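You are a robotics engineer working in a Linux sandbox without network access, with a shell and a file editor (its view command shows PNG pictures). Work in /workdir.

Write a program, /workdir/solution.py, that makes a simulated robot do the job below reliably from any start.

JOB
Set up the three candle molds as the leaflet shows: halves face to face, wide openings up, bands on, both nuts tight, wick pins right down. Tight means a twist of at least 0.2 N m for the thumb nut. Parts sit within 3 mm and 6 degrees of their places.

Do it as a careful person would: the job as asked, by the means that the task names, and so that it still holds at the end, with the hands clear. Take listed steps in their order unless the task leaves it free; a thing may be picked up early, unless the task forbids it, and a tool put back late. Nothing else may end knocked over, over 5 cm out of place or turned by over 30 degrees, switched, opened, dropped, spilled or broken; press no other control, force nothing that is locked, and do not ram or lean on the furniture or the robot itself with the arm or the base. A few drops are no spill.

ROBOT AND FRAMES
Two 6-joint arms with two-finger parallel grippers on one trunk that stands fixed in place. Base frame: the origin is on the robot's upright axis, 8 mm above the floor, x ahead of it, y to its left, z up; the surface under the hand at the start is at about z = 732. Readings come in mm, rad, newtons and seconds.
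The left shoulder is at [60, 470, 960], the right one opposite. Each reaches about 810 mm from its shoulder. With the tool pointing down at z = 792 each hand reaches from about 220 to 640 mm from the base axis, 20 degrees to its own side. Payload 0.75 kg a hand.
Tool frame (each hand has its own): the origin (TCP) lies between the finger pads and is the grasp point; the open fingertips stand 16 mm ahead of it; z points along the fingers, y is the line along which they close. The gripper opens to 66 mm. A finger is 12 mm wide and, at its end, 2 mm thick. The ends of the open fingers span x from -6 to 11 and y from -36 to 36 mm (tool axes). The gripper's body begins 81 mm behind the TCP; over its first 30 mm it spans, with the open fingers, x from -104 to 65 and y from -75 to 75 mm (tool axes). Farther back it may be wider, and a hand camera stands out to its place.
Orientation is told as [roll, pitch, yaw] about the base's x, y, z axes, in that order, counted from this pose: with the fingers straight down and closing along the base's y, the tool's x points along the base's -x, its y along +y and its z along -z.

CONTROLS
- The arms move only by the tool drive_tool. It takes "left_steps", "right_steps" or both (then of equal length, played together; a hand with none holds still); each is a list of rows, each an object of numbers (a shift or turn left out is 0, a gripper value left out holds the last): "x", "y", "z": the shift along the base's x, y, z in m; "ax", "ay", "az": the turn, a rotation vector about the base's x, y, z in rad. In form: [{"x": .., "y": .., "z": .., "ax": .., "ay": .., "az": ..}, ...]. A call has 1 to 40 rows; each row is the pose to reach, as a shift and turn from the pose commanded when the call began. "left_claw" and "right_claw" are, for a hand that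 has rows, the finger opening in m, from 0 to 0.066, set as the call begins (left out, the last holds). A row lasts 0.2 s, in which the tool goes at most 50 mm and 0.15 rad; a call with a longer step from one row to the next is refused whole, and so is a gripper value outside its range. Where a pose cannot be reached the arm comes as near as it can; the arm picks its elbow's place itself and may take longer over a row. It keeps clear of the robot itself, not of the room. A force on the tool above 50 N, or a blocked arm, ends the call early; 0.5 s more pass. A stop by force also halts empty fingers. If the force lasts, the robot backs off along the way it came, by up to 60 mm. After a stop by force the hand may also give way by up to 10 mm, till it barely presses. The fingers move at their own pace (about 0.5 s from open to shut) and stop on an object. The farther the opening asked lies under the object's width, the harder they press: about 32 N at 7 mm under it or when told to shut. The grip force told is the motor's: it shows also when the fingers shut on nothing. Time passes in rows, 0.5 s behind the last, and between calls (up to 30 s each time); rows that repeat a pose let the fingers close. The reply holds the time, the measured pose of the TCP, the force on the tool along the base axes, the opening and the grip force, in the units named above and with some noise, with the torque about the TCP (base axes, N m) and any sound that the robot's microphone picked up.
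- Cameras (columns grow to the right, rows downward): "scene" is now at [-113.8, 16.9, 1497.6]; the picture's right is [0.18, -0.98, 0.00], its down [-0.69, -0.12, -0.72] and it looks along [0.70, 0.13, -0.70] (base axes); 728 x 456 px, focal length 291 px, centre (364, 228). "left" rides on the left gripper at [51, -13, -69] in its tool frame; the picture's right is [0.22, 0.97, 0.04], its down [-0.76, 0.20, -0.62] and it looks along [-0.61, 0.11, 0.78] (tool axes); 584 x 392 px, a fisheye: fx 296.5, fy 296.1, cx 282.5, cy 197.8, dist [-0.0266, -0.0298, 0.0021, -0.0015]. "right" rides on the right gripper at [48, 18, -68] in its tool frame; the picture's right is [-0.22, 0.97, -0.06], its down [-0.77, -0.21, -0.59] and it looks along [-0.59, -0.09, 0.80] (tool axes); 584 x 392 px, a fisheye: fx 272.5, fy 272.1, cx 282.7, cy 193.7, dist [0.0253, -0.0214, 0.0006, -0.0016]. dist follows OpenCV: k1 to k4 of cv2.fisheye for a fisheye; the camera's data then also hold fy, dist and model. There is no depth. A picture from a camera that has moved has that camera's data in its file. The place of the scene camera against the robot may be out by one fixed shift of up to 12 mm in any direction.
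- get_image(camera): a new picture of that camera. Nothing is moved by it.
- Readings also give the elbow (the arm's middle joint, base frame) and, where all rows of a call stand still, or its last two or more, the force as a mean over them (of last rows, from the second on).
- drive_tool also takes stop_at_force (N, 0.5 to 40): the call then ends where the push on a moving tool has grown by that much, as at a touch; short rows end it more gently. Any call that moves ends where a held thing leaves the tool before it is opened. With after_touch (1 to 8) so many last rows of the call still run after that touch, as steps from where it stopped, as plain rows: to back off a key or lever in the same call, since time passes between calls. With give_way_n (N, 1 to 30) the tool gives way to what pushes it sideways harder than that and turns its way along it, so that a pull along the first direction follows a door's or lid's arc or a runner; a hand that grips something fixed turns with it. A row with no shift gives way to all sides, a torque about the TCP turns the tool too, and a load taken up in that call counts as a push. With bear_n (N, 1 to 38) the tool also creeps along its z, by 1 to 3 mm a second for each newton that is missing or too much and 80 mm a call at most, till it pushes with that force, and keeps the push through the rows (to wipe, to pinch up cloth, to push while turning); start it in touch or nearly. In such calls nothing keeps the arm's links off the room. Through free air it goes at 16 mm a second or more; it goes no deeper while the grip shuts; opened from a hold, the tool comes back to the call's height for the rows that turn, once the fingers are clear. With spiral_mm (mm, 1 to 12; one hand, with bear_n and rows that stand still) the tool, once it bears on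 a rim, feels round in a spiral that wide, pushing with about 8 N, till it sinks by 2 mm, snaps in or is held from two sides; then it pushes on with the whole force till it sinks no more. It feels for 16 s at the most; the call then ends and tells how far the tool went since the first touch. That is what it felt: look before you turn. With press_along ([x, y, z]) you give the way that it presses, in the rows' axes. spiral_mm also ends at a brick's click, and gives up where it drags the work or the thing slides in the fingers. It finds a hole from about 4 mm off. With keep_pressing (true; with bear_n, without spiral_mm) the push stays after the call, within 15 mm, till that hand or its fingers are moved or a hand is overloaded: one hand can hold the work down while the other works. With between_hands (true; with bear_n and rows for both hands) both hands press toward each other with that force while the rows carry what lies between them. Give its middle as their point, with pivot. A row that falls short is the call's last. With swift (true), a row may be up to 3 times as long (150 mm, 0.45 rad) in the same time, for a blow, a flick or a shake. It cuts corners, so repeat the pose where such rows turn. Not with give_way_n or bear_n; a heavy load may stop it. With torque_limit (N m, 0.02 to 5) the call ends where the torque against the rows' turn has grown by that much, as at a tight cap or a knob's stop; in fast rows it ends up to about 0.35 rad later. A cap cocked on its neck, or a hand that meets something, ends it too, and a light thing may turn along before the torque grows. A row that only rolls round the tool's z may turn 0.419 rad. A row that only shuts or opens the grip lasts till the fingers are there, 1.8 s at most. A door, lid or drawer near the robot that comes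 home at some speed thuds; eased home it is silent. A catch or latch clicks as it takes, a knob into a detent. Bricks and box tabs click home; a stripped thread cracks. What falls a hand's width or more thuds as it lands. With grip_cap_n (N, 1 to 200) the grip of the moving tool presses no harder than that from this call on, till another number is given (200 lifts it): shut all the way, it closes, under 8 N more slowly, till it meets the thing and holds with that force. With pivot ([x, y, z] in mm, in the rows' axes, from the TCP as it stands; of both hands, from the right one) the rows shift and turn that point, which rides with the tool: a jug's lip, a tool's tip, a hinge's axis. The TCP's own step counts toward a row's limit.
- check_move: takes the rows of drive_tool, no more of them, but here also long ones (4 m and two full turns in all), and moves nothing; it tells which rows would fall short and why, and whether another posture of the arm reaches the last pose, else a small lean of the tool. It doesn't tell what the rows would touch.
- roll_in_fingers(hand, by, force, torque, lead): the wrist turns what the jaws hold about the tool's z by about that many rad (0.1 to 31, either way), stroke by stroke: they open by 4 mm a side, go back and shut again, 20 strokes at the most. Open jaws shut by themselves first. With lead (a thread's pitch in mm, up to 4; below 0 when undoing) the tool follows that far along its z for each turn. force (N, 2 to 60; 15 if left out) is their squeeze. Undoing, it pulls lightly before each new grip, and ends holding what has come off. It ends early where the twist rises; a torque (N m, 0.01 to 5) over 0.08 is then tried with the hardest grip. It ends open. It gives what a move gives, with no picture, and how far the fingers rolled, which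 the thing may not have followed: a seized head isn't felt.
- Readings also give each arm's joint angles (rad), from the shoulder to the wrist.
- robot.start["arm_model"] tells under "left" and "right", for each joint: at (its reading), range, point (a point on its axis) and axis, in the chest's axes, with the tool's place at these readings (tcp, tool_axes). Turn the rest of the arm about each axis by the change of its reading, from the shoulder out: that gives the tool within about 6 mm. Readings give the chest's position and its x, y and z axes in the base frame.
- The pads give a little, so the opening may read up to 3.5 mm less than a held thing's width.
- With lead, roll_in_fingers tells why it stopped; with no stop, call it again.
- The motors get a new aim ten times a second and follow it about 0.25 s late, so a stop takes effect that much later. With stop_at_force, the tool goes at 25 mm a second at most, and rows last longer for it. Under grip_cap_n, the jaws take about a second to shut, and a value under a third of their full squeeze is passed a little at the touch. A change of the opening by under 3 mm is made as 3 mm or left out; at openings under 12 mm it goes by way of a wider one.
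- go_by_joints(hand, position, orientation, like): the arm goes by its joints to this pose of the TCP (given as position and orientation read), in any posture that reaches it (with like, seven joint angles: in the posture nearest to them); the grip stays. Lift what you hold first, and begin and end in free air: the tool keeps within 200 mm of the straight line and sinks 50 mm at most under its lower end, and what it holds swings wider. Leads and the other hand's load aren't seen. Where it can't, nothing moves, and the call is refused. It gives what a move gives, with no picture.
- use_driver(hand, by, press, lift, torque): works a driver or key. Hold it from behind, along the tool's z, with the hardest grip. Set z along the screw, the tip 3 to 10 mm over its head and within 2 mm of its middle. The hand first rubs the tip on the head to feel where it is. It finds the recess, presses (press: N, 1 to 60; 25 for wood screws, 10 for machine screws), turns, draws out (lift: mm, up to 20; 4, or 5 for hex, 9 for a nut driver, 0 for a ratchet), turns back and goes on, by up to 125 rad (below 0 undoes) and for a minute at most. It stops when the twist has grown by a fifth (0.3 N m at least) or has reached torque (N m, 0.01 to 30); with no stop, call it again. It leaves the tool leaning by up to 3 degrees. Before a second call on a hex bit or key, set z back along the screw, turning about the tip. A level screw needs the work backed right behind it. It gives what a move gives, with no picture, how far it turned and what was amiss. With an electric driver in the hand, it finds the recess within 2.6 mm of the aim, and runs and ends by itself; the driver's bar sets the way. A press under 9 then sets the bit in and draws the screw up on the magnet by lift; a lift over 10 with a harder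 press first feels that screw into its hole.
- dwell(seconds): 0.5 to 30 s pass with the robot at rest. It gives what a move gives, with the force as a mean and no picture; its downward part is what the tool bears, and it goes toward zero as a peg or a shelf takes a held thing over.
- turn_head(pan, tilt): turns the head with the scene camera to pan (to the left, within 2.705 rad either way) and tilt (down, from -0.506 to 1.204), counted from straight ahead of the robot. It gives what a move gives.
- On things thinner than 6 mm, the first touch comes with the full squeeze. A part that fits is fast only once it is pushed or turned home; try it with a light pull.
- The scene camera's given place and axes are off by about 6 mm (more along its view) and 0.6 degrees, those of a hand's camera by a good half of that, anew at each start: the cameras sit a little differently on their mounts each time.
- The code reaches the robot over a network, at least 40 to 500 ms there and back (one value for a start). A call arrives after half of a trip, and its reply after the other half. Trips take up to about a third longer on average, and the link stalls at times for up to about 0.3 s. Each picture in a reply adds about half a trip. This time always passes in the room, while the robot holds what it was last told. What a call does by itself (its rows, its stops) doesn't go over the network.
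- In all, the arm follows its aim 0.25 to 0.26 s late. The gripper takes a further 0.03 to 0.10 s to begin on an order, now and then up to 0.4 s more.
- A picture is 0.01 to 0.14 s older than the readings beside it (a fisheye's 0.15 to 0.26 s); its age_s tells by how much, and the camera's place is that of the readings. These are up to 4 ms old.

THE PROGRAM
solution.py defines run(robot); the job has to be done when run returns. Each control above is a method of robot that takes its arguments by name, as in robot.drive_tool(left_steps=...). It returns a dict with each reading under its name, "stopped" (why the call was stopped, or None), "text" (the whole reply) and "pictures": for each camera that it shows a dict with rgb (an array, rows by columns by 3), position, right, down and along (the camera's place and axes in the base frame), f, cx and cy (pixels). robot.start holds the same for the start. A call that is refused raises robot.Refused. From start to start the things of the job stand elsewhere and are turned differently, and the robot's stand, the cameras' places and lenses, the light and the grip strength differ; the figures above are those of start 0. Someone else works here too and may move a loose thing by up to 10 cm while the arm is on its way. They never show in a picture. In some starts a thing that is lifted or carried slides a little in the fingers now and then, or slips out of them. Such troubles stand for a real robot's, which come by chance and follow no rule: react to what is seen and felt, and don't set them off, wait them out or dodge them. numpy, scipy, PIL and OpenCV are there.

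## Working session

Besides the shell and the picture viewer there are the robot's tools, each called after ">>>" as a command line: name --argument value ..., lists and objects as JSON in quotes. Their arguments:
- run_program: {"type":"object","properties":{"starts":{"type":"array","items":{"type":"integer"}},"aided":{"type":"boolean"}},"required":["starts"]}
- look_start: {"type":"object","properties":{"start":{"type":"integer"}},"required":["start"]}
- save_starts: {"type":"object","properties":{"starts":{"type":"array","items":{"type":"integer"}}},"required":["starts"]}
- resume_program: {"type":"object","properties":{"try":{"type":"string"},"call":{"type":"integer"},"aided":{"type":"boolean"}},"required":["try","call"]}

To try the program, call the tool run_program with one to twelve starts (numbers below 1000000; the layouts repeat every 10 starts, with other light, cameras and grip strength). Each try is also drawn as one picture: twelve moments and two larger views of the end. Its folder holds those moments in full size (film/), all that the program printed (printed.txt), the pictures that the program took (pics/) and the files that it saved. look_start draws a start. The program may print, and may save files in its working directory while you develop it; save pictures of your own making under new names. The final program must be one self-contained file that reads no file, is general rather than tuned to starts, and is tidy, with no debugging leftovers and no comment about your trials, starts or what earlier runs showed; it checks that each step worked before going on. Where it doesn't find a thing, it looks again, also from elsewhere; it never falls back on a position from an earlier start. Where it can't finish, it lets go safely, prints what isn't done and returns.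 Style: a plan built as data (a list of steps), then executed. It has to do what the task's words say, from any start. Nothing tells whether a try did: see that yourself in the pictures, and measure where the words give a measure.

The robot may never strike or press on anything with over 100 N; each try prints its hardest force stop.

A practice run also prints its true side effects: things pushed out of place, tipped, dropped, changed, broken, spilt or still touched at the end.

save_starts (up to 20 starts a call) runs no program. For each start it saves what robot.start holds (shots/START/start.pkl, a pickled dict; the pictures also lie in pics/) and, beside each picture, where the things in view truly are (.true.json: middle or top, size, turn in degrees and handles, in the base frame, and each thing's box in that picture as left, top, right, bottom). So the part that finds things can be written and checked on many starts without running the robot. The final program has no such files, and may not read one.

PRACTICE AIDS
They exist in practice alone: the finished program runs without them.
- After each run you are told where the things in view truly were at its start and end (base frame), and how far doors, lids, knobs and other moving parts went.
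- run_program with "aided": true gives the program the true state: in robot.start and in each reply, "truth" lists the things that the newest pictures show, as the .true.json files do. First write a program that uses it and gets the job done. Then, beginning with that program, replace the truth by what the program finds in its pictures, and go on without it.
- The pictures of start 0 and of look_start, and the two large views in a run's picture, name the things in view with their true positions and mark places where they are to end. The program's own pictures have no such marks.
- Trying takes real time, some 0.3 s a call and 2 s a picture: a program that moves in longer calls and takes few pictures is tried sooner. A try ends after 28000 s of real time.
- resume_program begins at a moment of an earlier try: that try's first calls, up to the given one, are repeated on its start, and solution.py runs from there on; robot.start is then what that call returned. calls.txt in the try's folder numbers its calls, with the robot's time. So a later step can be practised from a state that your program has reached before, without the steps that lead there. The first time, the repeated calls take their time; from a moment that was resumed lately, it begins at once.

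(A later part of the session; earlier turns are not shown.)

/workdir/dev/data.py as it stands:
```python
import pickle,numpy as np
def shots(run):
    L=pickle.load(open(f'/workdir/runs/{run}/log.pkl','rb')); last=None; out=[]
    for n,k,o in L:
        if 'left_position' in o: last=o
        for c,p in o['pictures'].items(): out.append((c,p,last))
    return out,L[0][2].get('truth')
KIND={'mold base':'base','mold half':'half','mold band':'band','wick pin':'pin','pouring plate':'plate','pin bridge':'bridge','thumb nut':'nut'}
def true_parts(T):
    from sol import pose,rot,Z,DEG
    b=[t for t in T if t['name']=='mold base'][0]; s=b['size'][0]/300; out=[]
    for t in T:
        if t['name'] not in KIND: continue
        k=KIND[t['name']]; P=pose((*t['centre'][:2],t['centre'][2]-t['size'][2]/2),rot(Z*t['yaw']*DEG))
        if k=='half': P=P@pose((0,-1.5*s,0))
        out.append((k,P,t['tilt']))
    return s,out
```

```bash
cd /workdir && cat src/b_shapes.py src/c_vision.py
```

```text
# --------------------------------------------------------------------------
# Shapes of the parts and of the hand
# --------------------------------------------------------------------------

# Sizes hold for a kit whose base is 300 long; the kit's scale is measured.
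# A part's origin is the middle of its underside, its x the long way.
SOCKETS, STUDS = (-85, 0, 85), (-135, 135)
BASE_TOP, STUD_TOP = 20, 148

PLAIN, BLUE, BROWN, BRASS, RED, WHITE, BLACK, HOLLOW, STEEL = range(9)


class Solid:
    """A convex body, as its corners and its bounding planes."""

    def __init__(self, corners, planes=None):
        self.corners = np.array(corners, float)
        self.planes = np.unique(ConvexHull(self.corners).equations.round(5), axis=0) if planes is None else planes
        self.centre = self.corners.mean(0)
        self.radius = norm(self.corners - self.centre, axis=1).max()

    def placed(self, T, scale=1.0):
        normals = self.planes[:, :3] @ T[:3, :3].T
        return Solid(apply(T, scale * self.corners), np.c_[normals, scale * self.planes[:, 3] - normals @ T[:3, 3]])

    def distance(self, points):
        """Roughly how far each point lies outside."""
        return (self.planes[:, :3] @ points.T + self.planes[:, 3:]).max(0)


def block(low, high):
    return Solid(list(itertools.product(*zip(low, high))))


def balls(centres, radius):
    return np.c_[centres, np.broadcast_to(radius, len(centres))]


class Shape:
    """A part's outline, as points along its edges, and the solids that it is made of.

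    Each point has the edge's direction, the normals of the two faces that meet there,
    a signed radius where it stands for the side of a cylinder, its length of edge and its look.
    """

    def __init__(self, look, step):
        self.look, self.step = look, step
        self.rows, self.solids = [], []

    def edge(self, p, q, first, second, look=None, radius=0.0):
        p, q = np.array(p, float), np.array(q, float)
        count = max(2, round(norm(q - p) / self.step))
        for t in (np.arange(count) + 0.5) / count:
            self.rows.append(np.r_[p + t * (q - p), unit(q - p), first, second, radius,
                                   norm(q - p) / count, self.look if look is None else look])

    def frame(self, low, high, z, up, out=1, look=None):
        (x0, y0), (x1, y1) = low[:2], high[:2]
        self.edge((x0, y0, z), (x1, y0, z), up * Z, -out * Y, look)
        self.edge((x0, y1, z), (x1, y1, z), up * Z, out * Y, look)
        self.edge((x0, y0, z), (x0, y1, z), up * Z, -out * X, look)
        self.edge((x1, y0, z), (x1, y1, z), up * Z, out * X, look)

    def box(self, low, high, solid=True):
        self.frame(low, high, low[2], -1)
        self.frame(low, high, high[2], 1)
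        for (x, sx), (y, sy) in itertools.product(((low[0], -1), (high[0], 1)), ((low[1], -1), (high[1], 1))):
            self.edge((x, y, low[2]), (x, y, high[2]), sx * X, sy * Y)
        if solid:
            self.solids.append(block(low, high))

    def rim(self, centre, radius, up, out=1, look=None, arc=2 * np.pi):
        count = max(10, round(arc * radius / self.step))
        for a in (np.arange(count) + 0.5) / count * arc:
            radial = np.array([np.cos(a), np.sin(a), 0])
            self.rows.append(np.r_[centre + radius * radial, np.cross(Z, radial), up * Z, out * radial, 0,
                                   arc * radius / count, self.look if look is None else look])

    def rod(self, x, z0, z1, radius, look=None):
        for side in (-1, 1):
            self.edge((x, 0, z0), (x, 0, z1), 0 * Z, 0 * Z, look, side * radius)
        self.solids.append(Solid([(x + radius * np.cos(a), radius * np.sin(a), z)
                                  for a in np.arange(10) * np.pi / 5 for z in (z0, z1)]))

    def erase(self, where):
        self.rows = [row for row in self.rows if not where(*row[:3])]

    def scaled(self, scale=1.0):
        """The finished shape at that scale."""
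        self.rows = rows = np.asarray(self.rows)
        shape = Shape(self.look, self.step)
        shape.along, shape.first, shape.second = (rows[:, i:i + 3] for i in (3, 6, 9))
        shape.points, shape.radius, shape.length = scale * rows[:, :3], scale * rows[:, 12], scale * rows[:, 13]
        shape.looks = rows[:, 14].astype(int)
        shape.solids = [solid.placed(np.eye(4), scale) for solid in self.solids]
        shape.corners = np.vstack([solid.corners for solid in shape.solids] or [shape.points])
        shape.low, shape.high = shape.corners.min(0), shape.corners.max(0)
        shape.middle = (shape.low + shape.high) / 2
        return shape


def base_shape():
    shape = Shape(PLAIN, 5)
    shape.box((-150, -36, 0), (150, 36, BASE_TOP))
    shape.erase(lambda x, y, z: z == 0)
    for x in SOCKETS:
        shape.frame((x - 21.6, -19.6), (x + 21.6, 19.6), BASE_TOP, 1, -1, HOLLOW)
    for x in STUDS:
        shape.rod(x, BASE_TOP, STUD_TOP, 4, STEEL)
    return shape


def half_shape():
    """The groove faces -y; the ledge for the band is on the back."""
    shape = Shape(BLUE, 3)
    shape.box((-21, -9.5, 0), (21, 9.5, 90))
    shape.erase(lambda x, y, z: z > 89 and y < 0 and abs(x) < 11.5)
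    shape.rim((0, -9.5, 90), 11, 1, -1, HOLLOW, np.pi)
    for x in (-11, 11):
        shape.edge((x, -9.5, 30), (x, -9.5, 89), -Y, -Y, PLAIN)
    shape.edge((-16, 12.5, 66), (16, 12.5, 66), Y, Y, PLAIN)
    shape.solids.append(block((-16, 9.5, 60), (16, 12.5, 66)))
    return shape


def band_shape():
    shape = Shape(BROWN, 4)
    shape.box((-24.8, -22.9, 0), (24.8, 22.9, 14), solid=False)
    shape.frame((-21.8, -19.9), (21.8, 19.9), 14, 1, -1)
    shape.frame((-21.8, -19.9), (21.8, 19.9), 0, -1, -1)
    for side in (-1, 1):
        shape.solids += [block((-24.8, side * 19.9, 0), (24.8, side * 22.9, 14)),
                         block((side * 21.8, -22.9, 0), (side * 24.8, 22.9, 14))]
    return shape


def plate_shape():
    shape = Shape(WHITE, 5)
    shape.box((-150, -26, 0), (150, 26, 8))
    shape.step = 2.5
    for x in SOCKETS + STUDS:
        shape.rim((x, 0, 8), 4.4 if x in STUDS else 10.5, 1, -1, HOLLOW)
    return shape


def bridge_shape():
    shape = Shape(BLACK, 4)
    shape.box((-150, -8, 14), (150, 8, 26))
    for x in STUDS:
        shape.box((x - 12, -8, 0), (x + 12, 8, 14))
    shape.erase(lambda x, y, z: z == 14 and 122 < abs(x) < 149)
    for x in SOCKETS + STUDS:
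        shape.rim((x, 0, 26), 4.4 if x in STUDS else 2.3, 1, -1, PLAIN)
    return shape


def nut_shape():
    shape = Shape(BRASS, 2.5)
    shape.rod(0, 3, 14, 14)
    shape.rim((0, 0, 3), 14, -1)
    shape.rim((0, 0, 14), 14, 1)
    shape.rim((0, 0, 14), 4, 1, -1, PLAIN)
    shape.solids.append(block((-5, -5, 0), (5, 5, 3)))
    return shape


def pin_shape():
    shape = Shape(RED, 2.5)
    shape.rod(0, 124, 138, 7.5)
    shape.rim((0, 0, 124), 7.5, -1)
    shape.rim((0, 0, 138), 7.5, 1)
    shape.rod(0, 0, 124, 1.5, STEEL)
    return shape


# One finger in the tool frame, y counted outward from the edge with which it grips.
TIP = np.array([3.2, 0.0, 15.25])
FINGER = (
    [(8.1, 0, 15.25), (-1.7, 0, 15.25), (8.1, 2.1, 15.25), (-1.7, 2.1, 15.25), (19.3, 5.5, -40), (19.3, 26.3, -40),
     (-26.5, 6.9, -54), (-21.5, 26.3, -40), (-21, 7, -81), (-21, 27, -81), (21, 7, -81), (21, 27, -81)],
    [(x, y, z) for y in (6, 27) for x, z in ((19, -38), (26, -44), (28.5, -51), (26, -58), (19, -61))],
)
FINGERS = [(side, Solid(np.array(piece) * (1, side, 1))) for side in (-1, 1) for piece in FINGER]
HAND_BODY = [block((-32, -75, -115), (32, 75, -81)), block((-40, -50, -230), (40, 50, -110)),
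             block((-104, -25, -150), (0, 25, -81)), block((30, -30, -115), (66, 30, -60))]

# The slab on which the robot's arms stand.
SLAB = block((-300, -650, 600), (186, 650, 833))
SLAB_EDGE = balls(np.linspace((186, -650, 833), (186, 650, 833), 130), 0)


def hand_solids(opening):
    return [solid.placed(pose(side * opening / 2 * Y)) for side, solid in FINGERS] + HAND_BODY


def fingers_shape(opening):
    """The edges of both fingers that a hand camera sees against the background."""
    shape = Shape(BLACK, 2.0)
    corners = np.array([(8.1, 0, 15.25), (-1.67, 0, 15.23), (-25.09, 6.52, -50),
                        (8.1, 2.11, 15.25), (16.21, 19.73, -25)])
    for side in (-1, 1):
        front, back, root, outer, flank = (corners + (0, opening / 2, 0)) * (1, side, 1)
        inward = unit((0, -side, -0.1))
        shape.edge(front, back, inward, Z)
        shape.edge(back, root, inward, unit((-1, 0, 0.35)))
        shape.edge(outer, flank, unit((1, 0, 0.2)), unit((0, side, 0.43)))
    return shape.scaled()


def turns(axis, *degrees):
    return [rot(d * DEG * np.asarray(axis)) for d in degrees]


# count: how many there are; yaws: the headings to try; rests: which ways up it may lie, the usual first;
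# lean, raised: how far (degrees, mm) it may tilt or lie above the table; twins: turns that look much alike.
Kind = namedtuple("Kind", "shape count yaws rests lean raised twins")
AS_IS = turns(X, 0)
KINDS = {
    "plate": Kind(plate_shape(), 1, range(0, 180, 3), AS_IS, 2, 20, AS_IS),
    "bridge": Kind(bridge_shape(), 1, range(0, 180, 3), turns(X, 0, 90, -90, 180), 2, 10, AS_IS),
    "base": Kind(base_shape(), 1, range(0, 180, 3), AS_IS, 0.1, 0.2, AS_IS),
    "half": Kind(half_shape(), 6, range(0, 360, 20), turns(X, 0, 90, -90) + turns(Y, 90, -90), 2, 8,
                 turns(Z, *range(0, 360, 20))),
    "pin": Kind(pin_shape(), 3, range(0, 360, 10), turns(X, 0, 87), 3, 15, AS_IS),
    "nut": Kind(nut_shape(), 2, range(1), AS_IS, 4, 10, AS_IS),
    "band": Kind(band_shape(), 3, range(0, 90, 10), AS_IS, 6, 10, turns(Z, *range(0, 180, 30))),
}
# --------------------------------------------------------------------------
# Pictures, and fitting a shape's outline to them
# --------------------------------------------------------------------------

# Per look: how much redness, yellowness and log brightness speak for it,
# the least such level inside the part, and the step across an edge that counts in full.
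CUES = np.array([
    (0, 0, 0, -9, 1), (-1, 0, 0, 0.12, 0.13), (1, 0.3, -0.15, 0.2, 0.08), (0, 1, -0.15, 0.24, 0.12),
    (1, 0, 0, 0.22, 0.15), (0, 0, 1, -9, 0.15), (0, 0, -1, -9, 0.2), (0, 0, 1, -9, 0.06), (0, 0, 0, -9, 1)], np.float32)
DIRECTIONS, WIDEST_SHIFT = 16, 100
KEEP_SCORE, NEW_SCORE = 0.55, 0.68


class View:
    """One picture with its lens."""

    def __init__(self, picture):
        self.rgb = cv2.GaussianBlur(np.asarray(picture["rgb"], np.float32), (0, 0), 0.6)
        self.focal = np.array([picture["f"], picture.get("fy", picture["f"])])
        self.centre = np.array([picture["cx"], picture["cy"]]) - 0.5
        self.lens = np.array(picture["dist"]) if picture.get("model") == "fisheye" else None
        u, _, v = np.linalg.svd(np.array([picture[k] for k in ("right", "down", "along")]).T)
        self.given = pose(picture["position"], u @ v)
        self.size = np.array(self.rgb.shape[1::-1])
        r, g, b = cv2.split(cv2.GaussianBlur(self.rgb, (0, 0), 0.6))
        self.tones = cv2.merge([(r - g) / (r + g + 12), (g - b) / (g + b + 12), np.log((r + g + b + 30) / 400)])
        soft = cv2.GaussianBlur(self.tones, (0, 0), 0.9)
        self.slopes = [cv2.Sobel(soft, -1, dx, 1 - dx, scale=0.5) for dx in (1, 0)]
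        self.responses = {}

    def project(self, points):
        """Pixels of points given in the camera frame."""
        flat, depth = points[..., :2], points[..., 2:]
        if self.lens is None:
            return flat / np.maximum(depth, 1e-3) * self.focal + self.centre
        radius = np.sqrt((flat * flat).sum(-1, keepdims=True)) + 1e-9
        theta = np.arctan2(radius, depth)
        t, k = np.minimum(theta, 1.2) ** 2, self.lens
        bent = theta * (1 + t * (k[0] + t * (k[1] + t * (k[2] + t * k[3]))))
        return flat * (bent / radius) * self.focal + self.centre

    def shows(self, points, margin=4):
        pixels = self.project(points)
        inside = ((pixels > margin) & (pixels < self.size - 1 - margin)).all(-1)
        return inside & (points[..., 2] > (0.52 + margin / 350) * norm(points, axis=-1))

    @staticmethod
    def sample(image, pixels):
        return cv2.remap(image, np.asarray(pixels, np.float32), None, cv2.INTER_LINEAR,
                         borderMode=cv2.BORDER_REPLICATE)

    def response(self, look, direction):
        """A padded map of how much each pixel looks like an edge of that look facing that way."""
        if (look, direction) not in self.responses:
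            nx, ny, _ = map(float, rot(direction * 2 * np.pi / DIRECTIONS * Z)[:, 0])
            steps = -nx * self.slopes[0] - ny * self.slopes[1]
            mix, (level, full) = CUES[look, :3], CUES[look, 3:]
            if mix.any():
                inside = np.roll(self.tones @ mix, (round(2.5 * ny), round(2.5 * nx)), (0, 1))
                strength = np.maximum(steps @ mix, 0) / full * ramp(inside, level - 0.1, level + 0.02)
            else:
                strength = np.maximum.reduce(cv2.split(np.abs(steps))) / 0.15
            self.responses[look, direction] = np.pad((255 * strength / (strength + 0.6)).astype("u1"), 2 * WIDEST_SHIFT)
        return self.responses[look, direction]


def hidden(points, solids, margin=0.0, short=0.0):
    """Which points lie behind one of the solids (all in the camera frame)."""
    result = np.zeros(len(points), bool)
    ends = 1 - short / norm(points, axis=1)
    for solid in solids:
        rate = solid.planes[:, :3] @ points.T + 1e-9
        cross = (margin - solid.planes[:, 3:]) / rate
        enter = np.where(rate < 0, cross, 0).max(0)
        leave = np.where(rate > 0, cross, 9).min(0)
        result |= np.maximum(enter, 0) < np.minimum(leave, ends)
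    return result


def in_the_way(solids, points):
    """Those of the solids that may hide one of the points (all in the camera frame)."""
    rays = unit(points)
    return [solid for solid in solids
            if solid.centre @ solid.centre - max(0, (rays @ solid.centre).max()) ** 2 < (solid.radius + 15) ** 2]


class Outline:
    """The edge points of a shape that show in a view when it lies at T in the camera frame."""

    def __init__(self, view, shape, T, screens=()):
        sight = unit(inverse(T)[:3, 3] - shape.points)
        side = unit(np.cross(shape.along, sight))
        curved = shape.radius != 0
        local = shape.points + side * shape.radius[:, None]
        first, second = (sight * shape.first).sum(1), (sight * shape.second).sum(1)
        points = apply(T, local)
        keep = np.flatnonzero(curved | (np.maximum(first, second) > 0.03))
        keep = keep[~hidden(points[keep], [solid.placed(T) for solid in shape.solids], -0.3)]
        facing = len(keep)
        keep = keep[view.shows(points[keep])]
        keep = keep[~hidden(points[keep], screens, 0.6, 3.0)]
        self.count, self.share = len(keep), len(keep) / max(facing, 1)
        self.local, points, looks = local[keep], points[keep], shape.looks[keep]
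        self.border = (curved | (np.minimum(first, second) < 0.03))[keep] | (looks == HOLLOW)
        self.looks = np.where(self.border, looks, PLAIN)
        self.pixels = view.project(points)
        slide = np.stack([view.project(points + 0.01 * axis) - self.pixels for axis in T[:3, :3].T], -1) / 0.01
        along = np.einsum("nij,nj->ni", slide, shape.along[keep])
        outward = np.where(curved[:, None], side * shape.radius[:, None],
                           np.where(((first > second) | (shape.looks == HOLLOW))[:, None], shape.second, shape.first))
        self.normals = unit(along[:, ::-1] * (1, -1))
        across = np.einsum("ni,nij->nj", self.normals, slide)
        flip = np.where((across * outward[keep]).sum(1) < 0, -1.0, 1.0)[:, None]
        self.normals, across = self.normals * flip, across * flip
        self.jacobian = np.c_[across, np.cross(self.local, across)]
        self.flow = np.concatenate([slide, np.cross(self.local[:, None], slide)], -1)
        self.length = np.minimum(norm(along, axis=1) * shape.length[keep], 10)
        self.weight = self.length * np.where(self.border & (looks != STEEL), 1, 0.35)

    def scores(self, view, span):
        """How well the outline lies on edges when shifted by up to span pixels down and right."""
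        directions = np.rint(heading(self.normals.T) * DIRECTIONS / (2 * np.pi)).astype(int) % DIRECTIONS
        corners = np.rint(self.pixels).astype(int) + 2 * WIDEST_SHIFT - span
        total = np.zeros((2 * span + 1, 2 * span + 1), np.uint16)
        picks = np.searchsorted(np.cumsum(self.weight), (np.arange(80) + 0.5) / 80 * self.weight.sum())
        for (col, row), look, direction in zip(corners[picks].tolist(), self.looks[picks], directions[picks]):
            total += view.response(look, direction)[row:row + len(total), col:col + len(total)]
        return total / (255.0 * len(picks))

    def edges(self, view, reach):
        """The likeliest edges across each point: their offsets (pixels) and their quality."""
        offsets = np.arange(-reach - 3, reach + 4)
        line = self.pixels[:, None] + offsets[:, None] * self.normals[:, None]
        beside = (self.normals[:, ::-1] * (1, -1) * np.minimum(self.length / 3, 2)[:, None])[:, None]
        rgb = sum(view.sample(view.rgb, line + k * beside) for k in (-1, 0, 1)) / 3
        slope = norm(rgb[:, 3:-1] - rgb[:, 1:-3], axis=2)
        before, here, after = slope[:, :-2], slope[:, 1:-1], slope[:, 2:]
        mix, level, full = np.split(CUES[self.looks], (3, 4), axis=1)
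        tone = np.einsum("nkc,nc->nk", view.sample(view.tones, line), mix)
        inner, outer = tone[:, 1:-5], tone[:, 5:-1]
        cue = ramp(inner, level - 0.1, level + 0.02) * (0.1 + 0.9 * ramp(inner - outer, 0, full))
        quality = ramp(here, 2.5, 12) * np.where(mix.any(1)[:, None], cue, 1) * ((here >= before) & (here > after))
        best = np.argsort(-quality * (1 + here / (here + 40)), axis=1)[:, :4]
        exact = offsets[3:-3] + 0.5 * (after - before) / np.maximum(2 * here - before - after, 1e-6)
        return np.take_along_axis(np.clip(exact, -99, 99), best, 1), np.take_along_axis(quality, best, 1)


class Fit:
    """A shape's pose in the camera frame, refined from a guess by pulling its outline onto edges.

    score is the share of the outline that lies on fitting edges, extent the outline's length in pixels,
    share how much of it is in plain sight, and information the inverse covariance from the picture alone.
    """

    def __init__(self, view, shape, prior, cov, screens, start=None, reach=6):
        self.T = prior if start is None else start
        self.score = self.extent = self.share = self.surprise = 0.0
        stiffness = block_diag(np.linalg.inv(cov), 1 / 0.25 ** 2)
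        for width, blurs in ((reach + 3, np.geomspace(reach / 1.6, 1.2, 6)), (4, (1.5, 1.2, 1)), (3, (0.9, 0.8, 0.8))):
            outline = Outline(view, shape, self.T, screens)
            if outline.count < 8:
                return
            offsets, quality = outline.edges(view, width)
            J = np.c_[outline.jacobian, outline.border]
            strayed = np.r_[log(inverse(prior) @ self.T), 0]
            step = np.zeros(7)
            for blur in blurs:
                pull = quality * np.exp(-0.5 * ((offsets - (J @ step)[:, None]) / blur) ** 2)
                sharp = pull ** 2 + 1e-12
                target = (sharp * offsets).sum(1) / sharp.sum(1)
                found = pull.max(1)
                weight = outline.weight * found / (found + 0.25) / 2.0
                normal, right = (J.T * weight) @ J, (J.T * weight) @ target
                step = np.linalg.solve(normal + stiffness, right - stiffness @ strayed)
            self.T = self.T @ exp(step)
        right = right - normal @ step - stiffness[6] * step[6]
        through = normal[:6, 6] / (normal[6, 6] + stiffness[6, 6])
        self.information = normal[:6, :6] - np.outer(through, normal[6, :6])
        self.gradient = right[:6] - through * right[6]
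        self.extent, self.share = outline.weight.sum(), outline.share
        self.score = outline.weight @ np.minimum(1.3 * found, 1) / self.extent
        strayed = log(inverse(prior) @ self.T)
        self.surprise = strayed @ stiffness[:6, :6] @ strayed
        self.outline, self.found = outline, found  # DEV

    def merit(self):
        return self.score - 0.004 * self.surprise

    def good(self):
        return self.merit() > KEEP_SCORE and self.surprise < 30


def peaks(scores, least):
    """The shifts (right, down) at which a square map of scores has peaks, best first, with their scores."""
    rows, cols = np.nonzero((scores == ndimage.maximum_filter(scores, 5)) & (scores > least))
    return [(np.array([cols[i], rows[i]]) - len(scores) // 2, scores[rows[i], cols[i]])
            for i in np.argsort(-scores[rows, cols])]


def match(view, shape, prior, cov, screens):
    """The best fit within what the covariance allows, trying shifts across the picture first."""
    screens = in_the_way(screens, apply(prior, shape.points))
    outline = Outline(view, shape, prior, screens)
    if outline.count < 8:
        return Fit(view, shape, prior, cov, screens)
    flow = outline.flow.mean(0)
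    wander = flow @ cov @ flow.T + 0.25 * np.eye(2)
    gain = cov @ flow.T @ np.linalg.inv(wander)
    left = np.einsum("ni,ij,nj->n", outline.jacobian, cov - gain @ flow @ cov, outline.jacobian)
    reach = int(np.clip(2 + 1.5 * np.sqrt(left.mean()), 3, 12))
    span = int(min(3.5 * np.sqrt(wander.diagonal().max()), WIDEST_SHIFT))
    starts = [prior]
    if span > 3:
        shifts = np.stack(np.meshgrid(*[np.arange(-span, span + 1)] * 2), -1)
        scores = outline.scores(view, span) - 0.004 * (shifts @ np.linalg.inv(wander) * shifts).sum(-1)
        starts = [prior @ exp(gain @ shift) for shift, _ in peaks(scores, scores.max() - 0.1)[:4]]
    return max((Fit(view, shape, prior, cov, screens, start, reach) for start in starts), key=Fit.merit)


def search(view, camera, shape, rests, spots, screens):
    """Poses, likeliest first, in which a shape may rest over the spots; rests are its poses over the origin."""
    to_camera, guesses = inverse(camera), []
    telling = shape.points[shape.looks == shape.look].mean(0)
    mix, level = CUES[shape.look, :3], CUES[shape.look, 3]
    coloured = ndimage.maximum_filter(view.tones @ mix > level, 21 if shape.look == BROWN else 5)
    cell = 36 if view.lens is None else 56
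    for rest in rests:
        points = apply(to_camera, spots + apply(rest, telling))
        seen = np.flatnonzero(view.shows(points))
        pixels = np.rint(view.project(points[seen])).astype(int)
        likely = coloured[pixels[:, 1], pixels[:, 0]]
        cells = pixels[likely] // cell @ (1, 100)
        for number in np.unique(cells):
            T = shifted(rest, spots[seen[likely][cells == number]].mean(0))
            near = in_the_way(screens, apply(to_camera @ T, shape.corners))
            outline = Outline(view, shape, to_camera @ T, near)
            if outline.share < 0.5:
                continue
            flow = (outline.flow.mean(0)[:, :3] @ T[:3, :3].T)[:, :2]
            for shift, score in peaks(outline.scores(view, round(0.6 * cell)), 0.25)[:3]:
                guesses.append((score, shifted(T, np.r_[np.linalg.solve(flow, shift), 0])))
    return [T for _, T in sorted(guesses, key=lambda guess: -guess[0])]


def find_mount(shots, given):
    """A hand camera's pose in the tool frame, from (view, opening) pairs that show the fingers."""
    prior = inverse(given)
    shots = [(view, fingers_shape(opening)) for view, opening in shots]
    shifts = np.array(list(itertools.product(np.arange(-11, 11.1, 0.5), repeat=3)))
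    scores = -0.02 * (shifts ** 2).sum(1)
    for view, shape in shots:
        outline = Outline(view, shape, prior)
        directions = np.rint(heading(outline.normals.T) * DIRECTIONS / (2 * np.pi)).astype(int) % DIRECTIONS
        for point, direction in zip(outline.local[::3], directions[::3]):
            col, row = np.rint(view.project(apply(prior, point + shifts))).astype(int).T + 2 * WIDEST_SHIFT
            scores += view.response(BLACK, direction)[row, col] / 255
    T = prior @ pose(shifts[scores.argmax()])
    stiffness = np.linalg.inv(adjoint(given) @ spread(4, 0.25) @ adjoint(given).T)
    for reach in (6, 4, 3, 3):
        normal, right = stiffness.copy(), -stiffness @ log(inverse(prior) @ T)
        for view, shape in shots:
            outline = Outline(view, shape, T)
            offsets, quality = outline.edges(view, reach)
            weights = quality ** 2 / (1 + (3 * offsets / reach) ** 2)
            offset = np.take_along_axis(offsets, weights.argmax(1)[:, None], 1)[:, 0]
            weighted = outline.jacobian.T * weights.max(1) * outline.border / (reach / 2) ** 2
            normal += weighted @ outline.jacobian
            right += weighted @ offset
        T = T @ exp(np.linalg.solve(normal, right))
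    return inverse(T)
```

>>> resume_program --try "011_start0" --call 284

```text
start 0: the program ran to its end; ended at 1040 s after 125 calls; force stops 0; side effects: none; picture: runs/013_start0/film.png
truly, at the start (base frame, mm): mold base middle [582.0, 75.0, 803.0], turned -92.0 degrees; mold half middle [728.0, 307.0, 775.0], turned -81.0 degrees; mold half middle [488.0, 536.0, 775.0], turned 11.0 degrees; mold half middle [490.0, 269.0, 775.0], turned -49.0 degrees; mold half middle [728.0, 394.0, 775.0], turned -105.0 degrees; mold half middle [416.0, 403.0, 775.0], turned -94.0 degrees; mold half middle [429.0, 338.0, 775.0], turned -24.0 degrees; mold band middle [528.0, -135.0, 747.0], turned 62.0 degrees; wick pin middle [608.0, -167.0, 806.0], turned -91.0 degrees; mold band middle [529.0, -225.0, 747.0], turned -69.0 degrees; wick pin middle [631.0, -218.0, 806.0], turned -80.0 degrees; mold band middle [500.0, -392.0, 739.0], turned 105.0 degrees; wick pin middle [640.0, -274.0, 806.0], turned -100.0 degrees; pouring plate middle [440.0, 36.0, 757.0], turned 85.0 degrees; pin bridge middle [372.0, 61.0, 752.0], turned 84.0 degrees; thumb nut middle [424.0, -155.0, 739.0], turned 19.0 degrees
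truly, at the end (base frame, mm): mold base middle [262.0, 17.0, 803.0], turned -89.0 degrees; mold half middle [253.0, -65.0, 783.0], turned 91.0 degrees; mold half middle [274.0, -65.0, 783.0], turned -89.0 degrees; mold half middle [273.0, 17.0, 783.0], turned -89.0 degrees; mold half middle [252.0, 17.0, 783.0], turned 91.0 degrees; mold half middle [250.0, 98.0, 783.0], turned 91.0 degrees; mold half middle [271.0, 99.0, 783.0], turned -89.0 degrees; mold band middle [262.0, 17.0, 810.0], turned 91.0 degrees; wick pin middle [608.0, -167.0, 806.0], turned -91.0 degrees; mold band middle [261.0, 99.0, 810.0], turned 91.0 degrees; wick pin middle [630.0, -218.0, 806.0], turned -80.0 degrees; mold band middle [264.0, -64.0, 810.0], turned -89.0 degrees; wick pin middle [641.0, -277.0, 806.0], turned -100.0 degrees; pouring plate middle [262.0, 16.0, 830.0], turned -89.0 degrees; pin bridge middle [262.0, 17.0, 846.0], turned -89.0 degrees; thumb nut middle [424.0, -155.0, 739.0], turned 19.0 degrees
```

```bash
cd /workdir && cut -c1-200 runs/013_start0/trace.txt
```

```text
284 0s ===== 8 slide the left band on cpu 0
286 753s   look right band:0.58/20
286 753s   turns band 0.52 0.35 0.27 0.86 0.29 0.32
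286 753s pick band [524.8 -231.6 746.0] right rating 0.94 lean 12.00 width 43.91 camera below
288 761s   look right *band:0.86/1
291 766s   width 42.80 of 43.91
292 768s ===== holding cpu 3
293 768s   look right *band:0.95/1
296 781s   look right base:0.92/19 *band:0.89/0
296 781s   doubt 0.38 [0.4 0.9] at [-3.8 0.9 41.7 -3.8 1.0 41.1]
300 787s   settled [0.8 0.5 24.5 0.8 0.6 24.7]
301 789s   sink [0.0 -0.8 18.1 0.0 -0.7 18.1]
302 790s   sink [-0.4 0.3 8.0 -0.4 0.4 7.9]
303 792s   sink [-1.2 0.8 -0.1 -1.2 0.8 -0.4]
304 793s   home [-1.4 1.0 -0.0 -1.4 0.9 -0.3] attempts 1
307 797s   look right base:0.96/0 *band:0.81/0
307 797s   released [-1.3 1.0 -0.6 -1.3 0.9 -0.4] [0.0 -0.3 -0.2]
307 797s ===== 9 slide the middle band on cpu 3
309 806s   look right
309 806s   turns band 0.78 0.30 0.28 0.56 0.27 0.39
309 806s pick band [524.7 -141.6 745.3] right rating 1.00 lean 5.60 width 47.55 camera below
312 817s   look right base:0.69/0 *band:0.85/16 half:0.48/2
318 827s   width 46.50 of 47.55
319 828s ===== holding cpu 6
320 828s   look right base:0.60/0 *band:0.93/1
322 833s   look right base:0.83/1 *band:0.56/0
322 833s   doubt 0.32 [-0.8 0.5] at [-3.6 -1.2 40.1 -3.6 -0.9 39.0]
326 839s   settled [0.9 -0.7 26.4 0.9 -0.5 26.6]
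327 841s   sink [-0.9 -0.1 18.0 -0.9 -0.2 18.0]
328 842s   sink [-0.9 -0.4 5.1 -0.9 -0.2 5.1]
329 844s   sink [-1.3 0.3 0.4 -1.3 0.3 0.3]
330 845s   home [-1.4 0.3 0.4 -1.4 0.3 0.3] attempts 1
333 849s   look right base:0.93/0 *band:0.61/1
333 849s   released [-0.5 -0.1 0.9 -0.5 0.0 0.6] [-1.5 0.4 0.2]
333 849s ===== 10 slide the right band on cpu 6
337 867s   look right
337 867s   turns band 0.69 0.41 0.59 0.96 0.55 0.37
337 867s pick band [491.6 -398.0 740.0] right rating 0.84 lean 0.00 width 43.92 camera above
339 875s   look right base:0.93/0 half:0.32/0 *band:0.85/5
342 880s   width 42.80 of 43.92
343 882s ===== holding cpu 9
344 882s   look right *band:0.81/0
346 892s   look right base:0.92/2 *band:0.65/0
346 892s   doubt 0.34 [0.5 0.9] at [-0.4 0.2 37.8 -0.4 0.1 37.4]
347 894s   settled [-0.7 0.0 27.8 -0.7 0.0 27.5]
348 896s   sink [0.5 0.6 15.6 0.5 0.6 15.6]
349 897s   sink [-0.0 0.1 1.3 -0.0 0.3 1.2]
350 899s   home [-0.5 0.4 0.3 -0.5 0.6 0.1] attempts 1
353 903s   look right base:0.88/1 *band:0.57/1
353 903s   released [-0.1 0.6 -0.3 -0.1 0.3 -0.2] [-0.4 -0.1 -0.5]
353 903s ===== 11 lay the pouring plate over the studs cpu 10
356 913s   look left base:0.68/1 band:0.53/2
356 913s   turns plate 0.89
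356 913s pick plate [439.2 31.1 757.2] left rating 0.95 lean 10.00 width 49.86 camera above
358 918s   look left *plate:1.00/9 base:0.58/0 half:0.63/52
362 925s   width 49.30 of 49.86
363 927s ===== holding cpu 11
364 927s   look left *plate:0.99/1 base:0.59/1 half:0.64/66
366 935s   look left *plate:0.97/0
366 935s   doubt 0.63 [-1.0 -0.1] at [0.9 -0.9 61.4 0.9 -0.0 63.3]
368 940s   look right *plate:0.98/2 base:0.80/1
368 940s   doubt 0.56 [-1.0 0.1] at [1.2 -1.0 60.7 1.2 0.0 62.4]
369 942s   settled [0.0 -0.2 51.0 0.0 0.2 50.9]
370 944s   sink [0.0 0.1 43.1 0.0 0.6 43.1]
371 946s   sink [0.3 0.4 30.8 0.3 0.6 31.1]
372 948s   sink [-0.0 0.1 18.6 -0.0 0.2 18.5]
373 949s   sink [0.5 0.5 6.2 0.5 0.4 6.4]
374 951s   sink [0.5 0.8 0.1 0.5 0.8 0.3]
375 952s   home [0.6 0.8 0.1 0.6 0.7 0.3] attempts 1
378 957s   look left *plate:1.00/0 base:0.70/1
378 957s   released [0.7 0.7 1.2 0.7 0.4 0.4] [0.3 0.2 -0.1]
378 957s ===== 12 set the pin bridge on the plate cpu 12
378 957s   route merit 0.56 right [375.0 -23.8 916.5] [290.0 -500.0 1040.0] [261.7 0.9 889.4] [19.1 9.4 0.4 1.2 -8.5 0.3 -8.6 2.8 10.5 27.9 37.4 40.0 40.0 40.0 40.0 40.0 40.0 40.0 40.0 40.0 40.0 40.0]
381 969s   look left base:0.86/0 half:0.10/1
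381 969s   turns bridge 0.92
381 969s pick bridge [372.2 56.7 752.1] left rating 1.00 lean 0.00 width 15.34 camera above
383 975s   look left *bridge:0.95/2 base:0.57/1 half:0.30/0
386 981s   width 14.90 of 15.34
387 982s ===== holding cpu 13
388 982s   look left *bridge:0.73/1 base:0.59/1 half:0.36/0
390 991s   look left *bridge:0.90/2
390 991s   doubt 0.93 [-0.9 0.4] at [-1.6 0.5 56.1 -1.6 1.4 53.7]
390 991s   route merit 0.61 right [290.6 -499.3 1044.7] [134.8 -113.2 946.2] [260.7 12.5 918.4] [40.0 40.0 40.0 40.0 40.0 40.0 40.0 40.0 40.0 40.0 40.0 40.0 40.0 40.0 40.0 40.0 40.0 40.0 40.0 40.0 40.
393 1002s   look right *bridge:0.86/8 base:0.92/2 half:0.53/2 band:0.53/1 band:0.47/0 band:0.54/0 half:0.46/0
393 1002s   doubt 0.81 [-1.0 -0.2] at [-0.6 0.2 53.8 -0.6 1.0 52.9]
396 1018s   look right *bridge:0.65/3 base:0.92/1
396 1018s   doubt 0.67 [-1.0 -0.2] at [-0.6 0.1 53.6 -0.6 0.5 52.8]
396 1018s   route merit 0.44 right [273.4 -203.4 905.0] [362.1 -36.9 912.6] [260.6 12.3 917.8] [40.0 40.0 40.0 40.0 40.0 40.0 40.0 40.0 40.0 25.5 2.8 2.4 0.8 -0.0 -6.7 -9.4 -8.0 -7.7 4.0 8.9 12.0 25.0
398 1022s   look right *bridge:0.49/0 base:0.60/0
401 1026s   settled [-0.1 -0.1 44.1 -0.1 -0.2 43.8]
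402 1028s   sink [0.3 -0.1 35.4 0.3 -0.0 35.6]
403 1030s   sink [0.8 -0.2 22.9 0.8 -0.6 24.3]
404 1032s   sink [-0.1 1.1 11.1 -0.1 0.9 11.5]
405 1033s   sink [0.4 0.6 0.4 0.4 0.2 0.6]
406 1035s   home [0.3 0.5 0.4 0.3 0.1 0.5] attempts 1
409 1040s   look left *bridge:0.96/0
409 1040s   released [0.5 0.2 -0.2 0.5 0.0 -0.1] [0.7 -0.0 -0.0]
409 1040s ===== end cpu 16
```

View /workdir/runs/013_start0/film.png

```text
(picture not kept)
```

```bash
cd /workdir && tail -3 runs/013_start0/calls.txt | cut -c1-200; ls runs/013_start0 | grep '^c'; cat src/a_geometry.py; cat dev/rp.py dev/sub.py dev/t_plan.py
```

```text
407 1037.5 s drive_tool
408 1039.7 s drive_tool
409 1039.9 s get_image
c0284.ck
c0292.ck
c0307.ck
c0319.ck
c0333.ck
c0343.ck
c0353.ck
c0363.ck
c0378.ck
c0387.ck
c0409.ck
calls.txt
import itertools
from collections import namedtuple
from functools import lru_cache

import cv2
import numpy as np
from scipy import ndimage
from scipy.linalg import block_diag
from scipy.spatial import ConvexHull, cKDTree

# --------------------------------------------------------------------------
# Poses (4 x 4 matrices, mm) and arm kinematics
# --------------------------------------------------------------------------

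DEG = np.pi / 180
X, Y, Z = np.eye(3)
HANDS = ("left", "right")
TABLE_ROUGHLY = 736
TOOL_DOWN = np.diag([-1.0, 1.0, -1.0])
norm = np.linalg.norm


def unit(v):
    v = np.asarray(v, float)
    return v / np.maximum(norm(v, axis=-1, keepdims=True), 1e-12)


def rot(vector):
    return cv2.Rodrigues(np.array(vector, float))[0]


def rotvec(R):
    axis = np.array([R[2, 1] - R[1, 2], R[0, 2] - R[2, 0], R[1, 0] - R[0, 1]]) / 2
    sine, cosine = norm(axis), (np.trace(R) - 1) / 2
    if sine < 1e-6:
        return axis if cosine > 0 else np.pi * unit((R + np.eye(3))[np.argmax(np.diag(R))])
    return axis / sine * np.arctan2(sine, cosine)


def skew(v):
    return np.array([[0, -v[2], v[1]], [v[2], 0, -v[0]], [-v[1], v[0], 0]])


def pose(p=(0, 0, 0), R=None):
    T = np.eye(4)
    T[:3, 3] = p
    if R is not None:
        T[:3, :3] = R
    return T


def inverse(T):
    return pose(-T[:3, 3] @ T[:3, :3], T[:3, :3].T)


def apply(T, points):
    return np.asarray(points, float) @ T[:3, :3].T + T[:3, 3]


def shifted(T, by):
    return pose(T[:3, 3] + by, T[:3, :3])


def backed(T, mm):
    return shifted(T, -mm * T[:3, 2])


def turned(T, vector, about):
    R = rot(vector)
    return pose(about - R @ about, R) @ T


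def exp(step):
    return pose(step[:3], rot(step[3:6]))


def log(T):
    return np.r_[T[:3, 3], rotvec(T[:3, :3])]


def adjoint(T):
    A = np.zeros((6, 6))
    A[:3, :3] = A[3:, 3:] = T[:3, :3]
    A[:3, 3:] = skew(T[:3, 3]) @ T[:3, :3]
    return A


def spread(mm, degrees):
    """Covariance of a pose from its standard deviations."""
    return np.diag(np.r_[np.ones(3) * mm, np.ones(3) * DEG * degrees] ** 2)


def angle(u, v):
    return np.arccos(np.clip(unit(u) @ unit(v), -1, 1))


def heading(v):
    return np.arctan2(v[1], v[0])


def wrap(a, period=2 * np.pi):
    return (a + period / 2) % period - period / 2


def ramp(value, low, high):
    return np.clip((value - low) / (high - low), 0, 1)


def read_pose(reply, side):
    roll, pitch, yaw = reply[side + "_orientation"]
    return pose(reply[side + "_position"], rot(yaw * Z) @ rot(pitch * Y) @ rot(roll * X) @ TOOL_DOWN)


class Linkage:
    """Waist, shoulder, elbow, forearm roll, wrist pitch and tool roll of one arm."""

    AXES = (Z, Y, Y, Z, Y, Z)

    def __init__(self, start, side):
        model = start["arm_model"][side]
        points = np.array(model["point"])
        self.shoulder = points[1] + np.round(start["chest position"])
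        self.upper = norm(points[3] - points[1])
        self.fore = norm(points[5] - points[3])
        self.hand = norm(model["tcp"] - points[5])
        self.bend = angle(points[3] - points[1], Z) - model["at"][1]
        self.limits = np.delete(model["range"], 2, axis=0)
        self.links = [0 * Z, self.upper * rot(self.bend * Y) @ Z, self.fore * Z, 0 * Z, 0 * Z, self.hand * Z]

    def chain(self, q):
        """The tool pose, the joints' places and the joints' axes."""
        p, R = self.shoulder, np.eye(3)
        places, axes = [], []
        for value, axis, link in zip(q, self.AXES, self.links):
            places.append(p)
            axes.append(R @ axis)
            R = R @ rot(value * axis)
            p = p + R @ link
        return pose(p, R), np.array(places), np.array(axes)

    def forward(self, q):
        return self.chain(q)[0]

    def motion(self, q):
        """How the tool moves, in its own frame, with each joint."""
        T, places, axes = self.chain(q)
        return np.c_[np.cross(axes, T[:3, 3] - places) @ T[:3, :3], axes @ T[:3, :3]].T

    def joints(self, T):
        """Elbow-up joint angles for a tool pose; a pose out of reach gives a straight elbow."""
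        wrist = T[:3, 3] - self.hand * T[:3, 2] - self.shoulder
        span = max(norm(wrist), 50.0)
        slope = angle(wrist, Z)
        a, b = self.upper, self.fore
        upper = slope - np.arccos(min(1, (a * a + span * span - b * b) / (2 * a * span)))
        fore = slope + np.arccos(min(1, (b * b + span * span - a * a) / (2 * b * span)))
        M = (rot(heading(wrist) * Z) @ rot(fore * Y)).T @ T[:3, :3]
        return np.array([heading(wrist), upper - self.bend, fore - upper + self.bend,
                         heading(M[:, 2]), angle(M[:, 2], Z), np.arctan2(M[2, 1], -M[2, 0])])

    def slack(self, q):
        """How far (rad) the joints are from their ends, a straight elbow and a straight wrist."""
        return min((q - self.limits[:, 0]).min(), (self.limits[:, 1] - q).min(),
                   q[2] - self.bend - 0.15, q[4] - 0.15)
"""helpers: load a checkpoint, pictures of a run by call number"""
import sys,pickle,zlib,glob; sys.path.insert(0,'/workdir/dev')
from load import *; m=load(); from sol import *
from mont import mont
np.set_printoptions(precision=2,suppress=True,linewidth=220,legacy='1.25')
m.note=print; m.snapshot=m.overlay=m.checkpoint=lambda *a:0
def ck(run,n,p='c'): return pickle.loads(zlib.decompress(open(f'/workdir/runs/{run}/{p}{n:04d}.ck','rb').read()))
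def logof(run): return pickle.load(open(f'/workdir/runs/{run}/log.pkl','rb'))
def pic(run,n):
    G=[x for x in logof(run) if x[0]=='get_image']; F=[f for f in sorted(glob.glob(f'/workdir/runs/{run}/pics/*.png'),key=lambda f:int(f.split('/')[-1].split('_')[0]))][-len(G):]
    for x,f in zip(G,F):
        if x[3]==n: p=dict(x[2]['pictures'][x[1]['camera']]); assert x[1]['camera'] in f; p['rgb']=cv2.imread(f)[...,::-1]; return p
def upto(j,run,a,b):
    for name,k,r,n in logof(run):
        if a<n<=b and 'left_position' in r:
            for arm in j.arms: arm.read(r)
def plane(p,T,s,o,u,v,ur,vr,k=8,grid=5,gain=1):
    """rectified picture of plane o+a*u+b*v (nominal mm) of a part at T in the camera frame"""
    view=View(p); a=np.arange(ur[0],ur[1],1/k); b=np.arange(vr[1],vr[0],-1/k)
    P=np.array(o)+a[None,:,None]*np.array(u)+b[:,None,None]*np.array(v)
    im=np.clip(gain*cv2.remap(np.float32(p['rgb']),np.float32(view.project(apply(T,P*s))),None,cv2.INTER_CUBIC),0,255).astype('u1')[...,::-1].copy()
    for x in range(-(-ur[0]//grid)*grid,ur[1],grid):
        for y in range(-(-vr[0]//grid)*grid,vr[1],grid): cv2.circle(im,(int((x-ur[0])*k),int((vr[1]-y)*k)),1,(0,0,255),-1)
        if x%(2*grid)==0: cv2.putText(im,str(x),(int((x-ur[0])*k)-8,12),0,.35,(0,255,255))
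    for y in range(-(-vr[0]//grid)*grid,vr[1],grid):
        if y%(2*grid)==0: cv2.putText(im,str(y),(0,int((vr[1]-y)*k)+4),0,.35,(0,255,255))
    return im
import os; os.chdir('/workdir')
def sub(f,a,b,n=1):
    import glob
    f=glob.glob(f'src/{f}_*.py')[0] if len(f)==1 else f
    s=open(f).read(); assert a in s,(f,a); open(f,'w').write(s.replace(a,b,n))
def between(f,a,b,new):
    import glob
    f=glob.glob(f'src/{f}_*.py')[0] if len(f)==1 else f
    s=open(f).read(); i=s.index(a); j=s.index(b,i+1) if b else len(s); open(f,'w').write(s[:i]+new+s[j:])
"""Planner only: perfect arms and knowledge."""
import sys,time,pickle,collections,traceback; sys.path.insert(0,'dev')
from load import *; m=load(); from sol import *
from data import *; from truth import things
np.set_printoptions(precision=1,suppress=True,linewidth=220,legacy='1.25')
V='-v' in sys.argv; lines=[]
def note(*a):
    s=' '.join(f'{x:.2f}' if isinstance(x,float) else str(x) for x in a); lines.append(s)
    if V and not s.startswith(('  sink','  settled','  home','  rel','  carry','  width','  rests','  doubt')): print(s)
m.note=note; m.snapshot=m.overlay=m.checkpoint=lambda *a:0
NUTS=[[(435,-160),(312,-270)],[(418,-108),(368,-142)],[(486,-304),(286,-240)],[(481,-257),(400,-303)],[(530,-218),(402,-32)],[(440,-184),(308,-156)],[(520,340),(462,-176)],[(500,-148),(348,-58)],[(588,-214),(494,-248)],[(392,-248),(325,-154)]]
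class G:
    score=share=1; extent=500
    def good(s): return True
    def merit(s): return 1
class Mock(Job):
    rows=calls=pics=0
    def call(s,*a,**k): return {'text':'twist','stopped':None}
    def play(s,c,*a,**k): s.calls+=1; s.rows+=max(map(len,c.values()))
    def move(s,paths,openings=None,gain=0):
        s.calls+=1; s.rows+=max(map(len,paths.values()))+1
        for a,p in paths.items(): a.reading=p[-1]
        for a,o in (openings or {}).items(): a.opening=min(o,66)
    def set_fingers(s,o,**k):
        s.calls+=1; s.rows+=4
        for a,w in o.items(): a.opening=min(w,66) or s.w
    def pick(s,p,h): s.w=h.grip.width*s.kit.scale; super().pick(p,h); s.w=8
    def look(s,arm,focus=None):
        s.pics+=1; s.belief.cov*=0.02; return None,collections.defaultdict(G,{p:G() for p in s.parts})
    def try_turns(s,*a): return G()
    def overview(s): s.park(*s.arms); s.pics+=1; return s.view
    def table_tones(s):
        t=super().table_tones(); t[(t[...,0]<.05)&(t[...,0]>-1)&(GRID[...,0]<600)]=0; return t
for st in [int(a) for a in sys.argv[1:] if a!='-v']:
    L=pickle.load(open(f'runs/005_start{st%10}/log.pkl','rb')); S,_=shots(f'005_start{st%10}'); sc,parts=true_parts(things(st%10))
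    class R: start=L[0][2]
    j=Mock(R); j.w=8; z=[P for k,P,_ in parts if k=='base'][0][2,3]; j.kit.value[:2]=sc,z; rng=np.random.default_rng(st); lines.clear()
    parts=[p for p in parts if p[0]!='nut']+[('nut',pose((*n,z)),0) for n in NUTS[st%10]]
    for k,P,_ in parts:
        if any(q.name==k and norm(q.value[:3,3]-P[:3,3])<10 for q in j.parts): continue
        p=Part(j.kit,k,P); p.trust=3; j.parts.append(p)
    if st>=10:
        for p in j.parts:
            if p.name in('half','band','nut','bridge'):
                for _ in range(50):
                    T=shifted(p.value,np.r_[rng.uniform(-70,70,2),0])@pose(R=rot(rng.uniform(-1,1)*(.3 if p.name=='bridge' else 3.2)*Z))
                    d=cKDTree(np.vstack([q.cloud()[:,:2] for q in j.parts if q is not p])).query(p.cloud(T)[:,:2])[0].min()
                    if d>(30 if p.name!='half' else 15) and 255<T[0,3]<max(p.value[0,3],500)+1: p.value=T; break
    j.view=View([p for c,p,r in S if c=='scene'][1]); j.head=Frame(j.belief,None,j.view.given,spread(9,.6))
    j.sweep=lambda *a,**k:0; j.picture=lambda c:None; m.find_mount=lambda s,g:g
    t=time.time(); out=[]
    for i,step in enumerate(PLAN):
        note('==',step.title); n=len(lines)
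        try: step.action(j,*step.arguments)
        except Trouble as e: out.append(f'FAIL[{step.title}: {e}]'); break
        out.append('+'.join(l.split('] ')[1][0].upper()+l.split('rating ')[1][:4].lstrip('0') for l in lines[n:] if l.startswith('pick'))+'!'*sum('route merit' in l for l in lines[n:]))
    print(st,len(j.parts),f'cpu {time.time()-t:.0f} sim {j.rows*.2+j.calls*.8:.0f} pics {j.pics}',*out,flush=True)
if V:
    def show(H): return [(h.arm.side[0],round(h.rating,2),int(angle(h.grip.R[:,2],-Z)/DEG+.5),int(heading(h.grip.R[:,2])/DEG),'ab'[int(h.grip.R[2,0]<=0)]) for h in H.values()]
    seat=step.arguments[0]; n=seat.name
    print('leaves',show(j.holds(Room(j),n,j.base.pose()@j.seat_pose(seat),seat.entry+12,itertools.product(j.arms,HANDLING[n].fitting))))
    for p in j.loose(n): print(p.middle(),heading(p.pose()[:3,0])/DEG,show(j.takes(p)))
```

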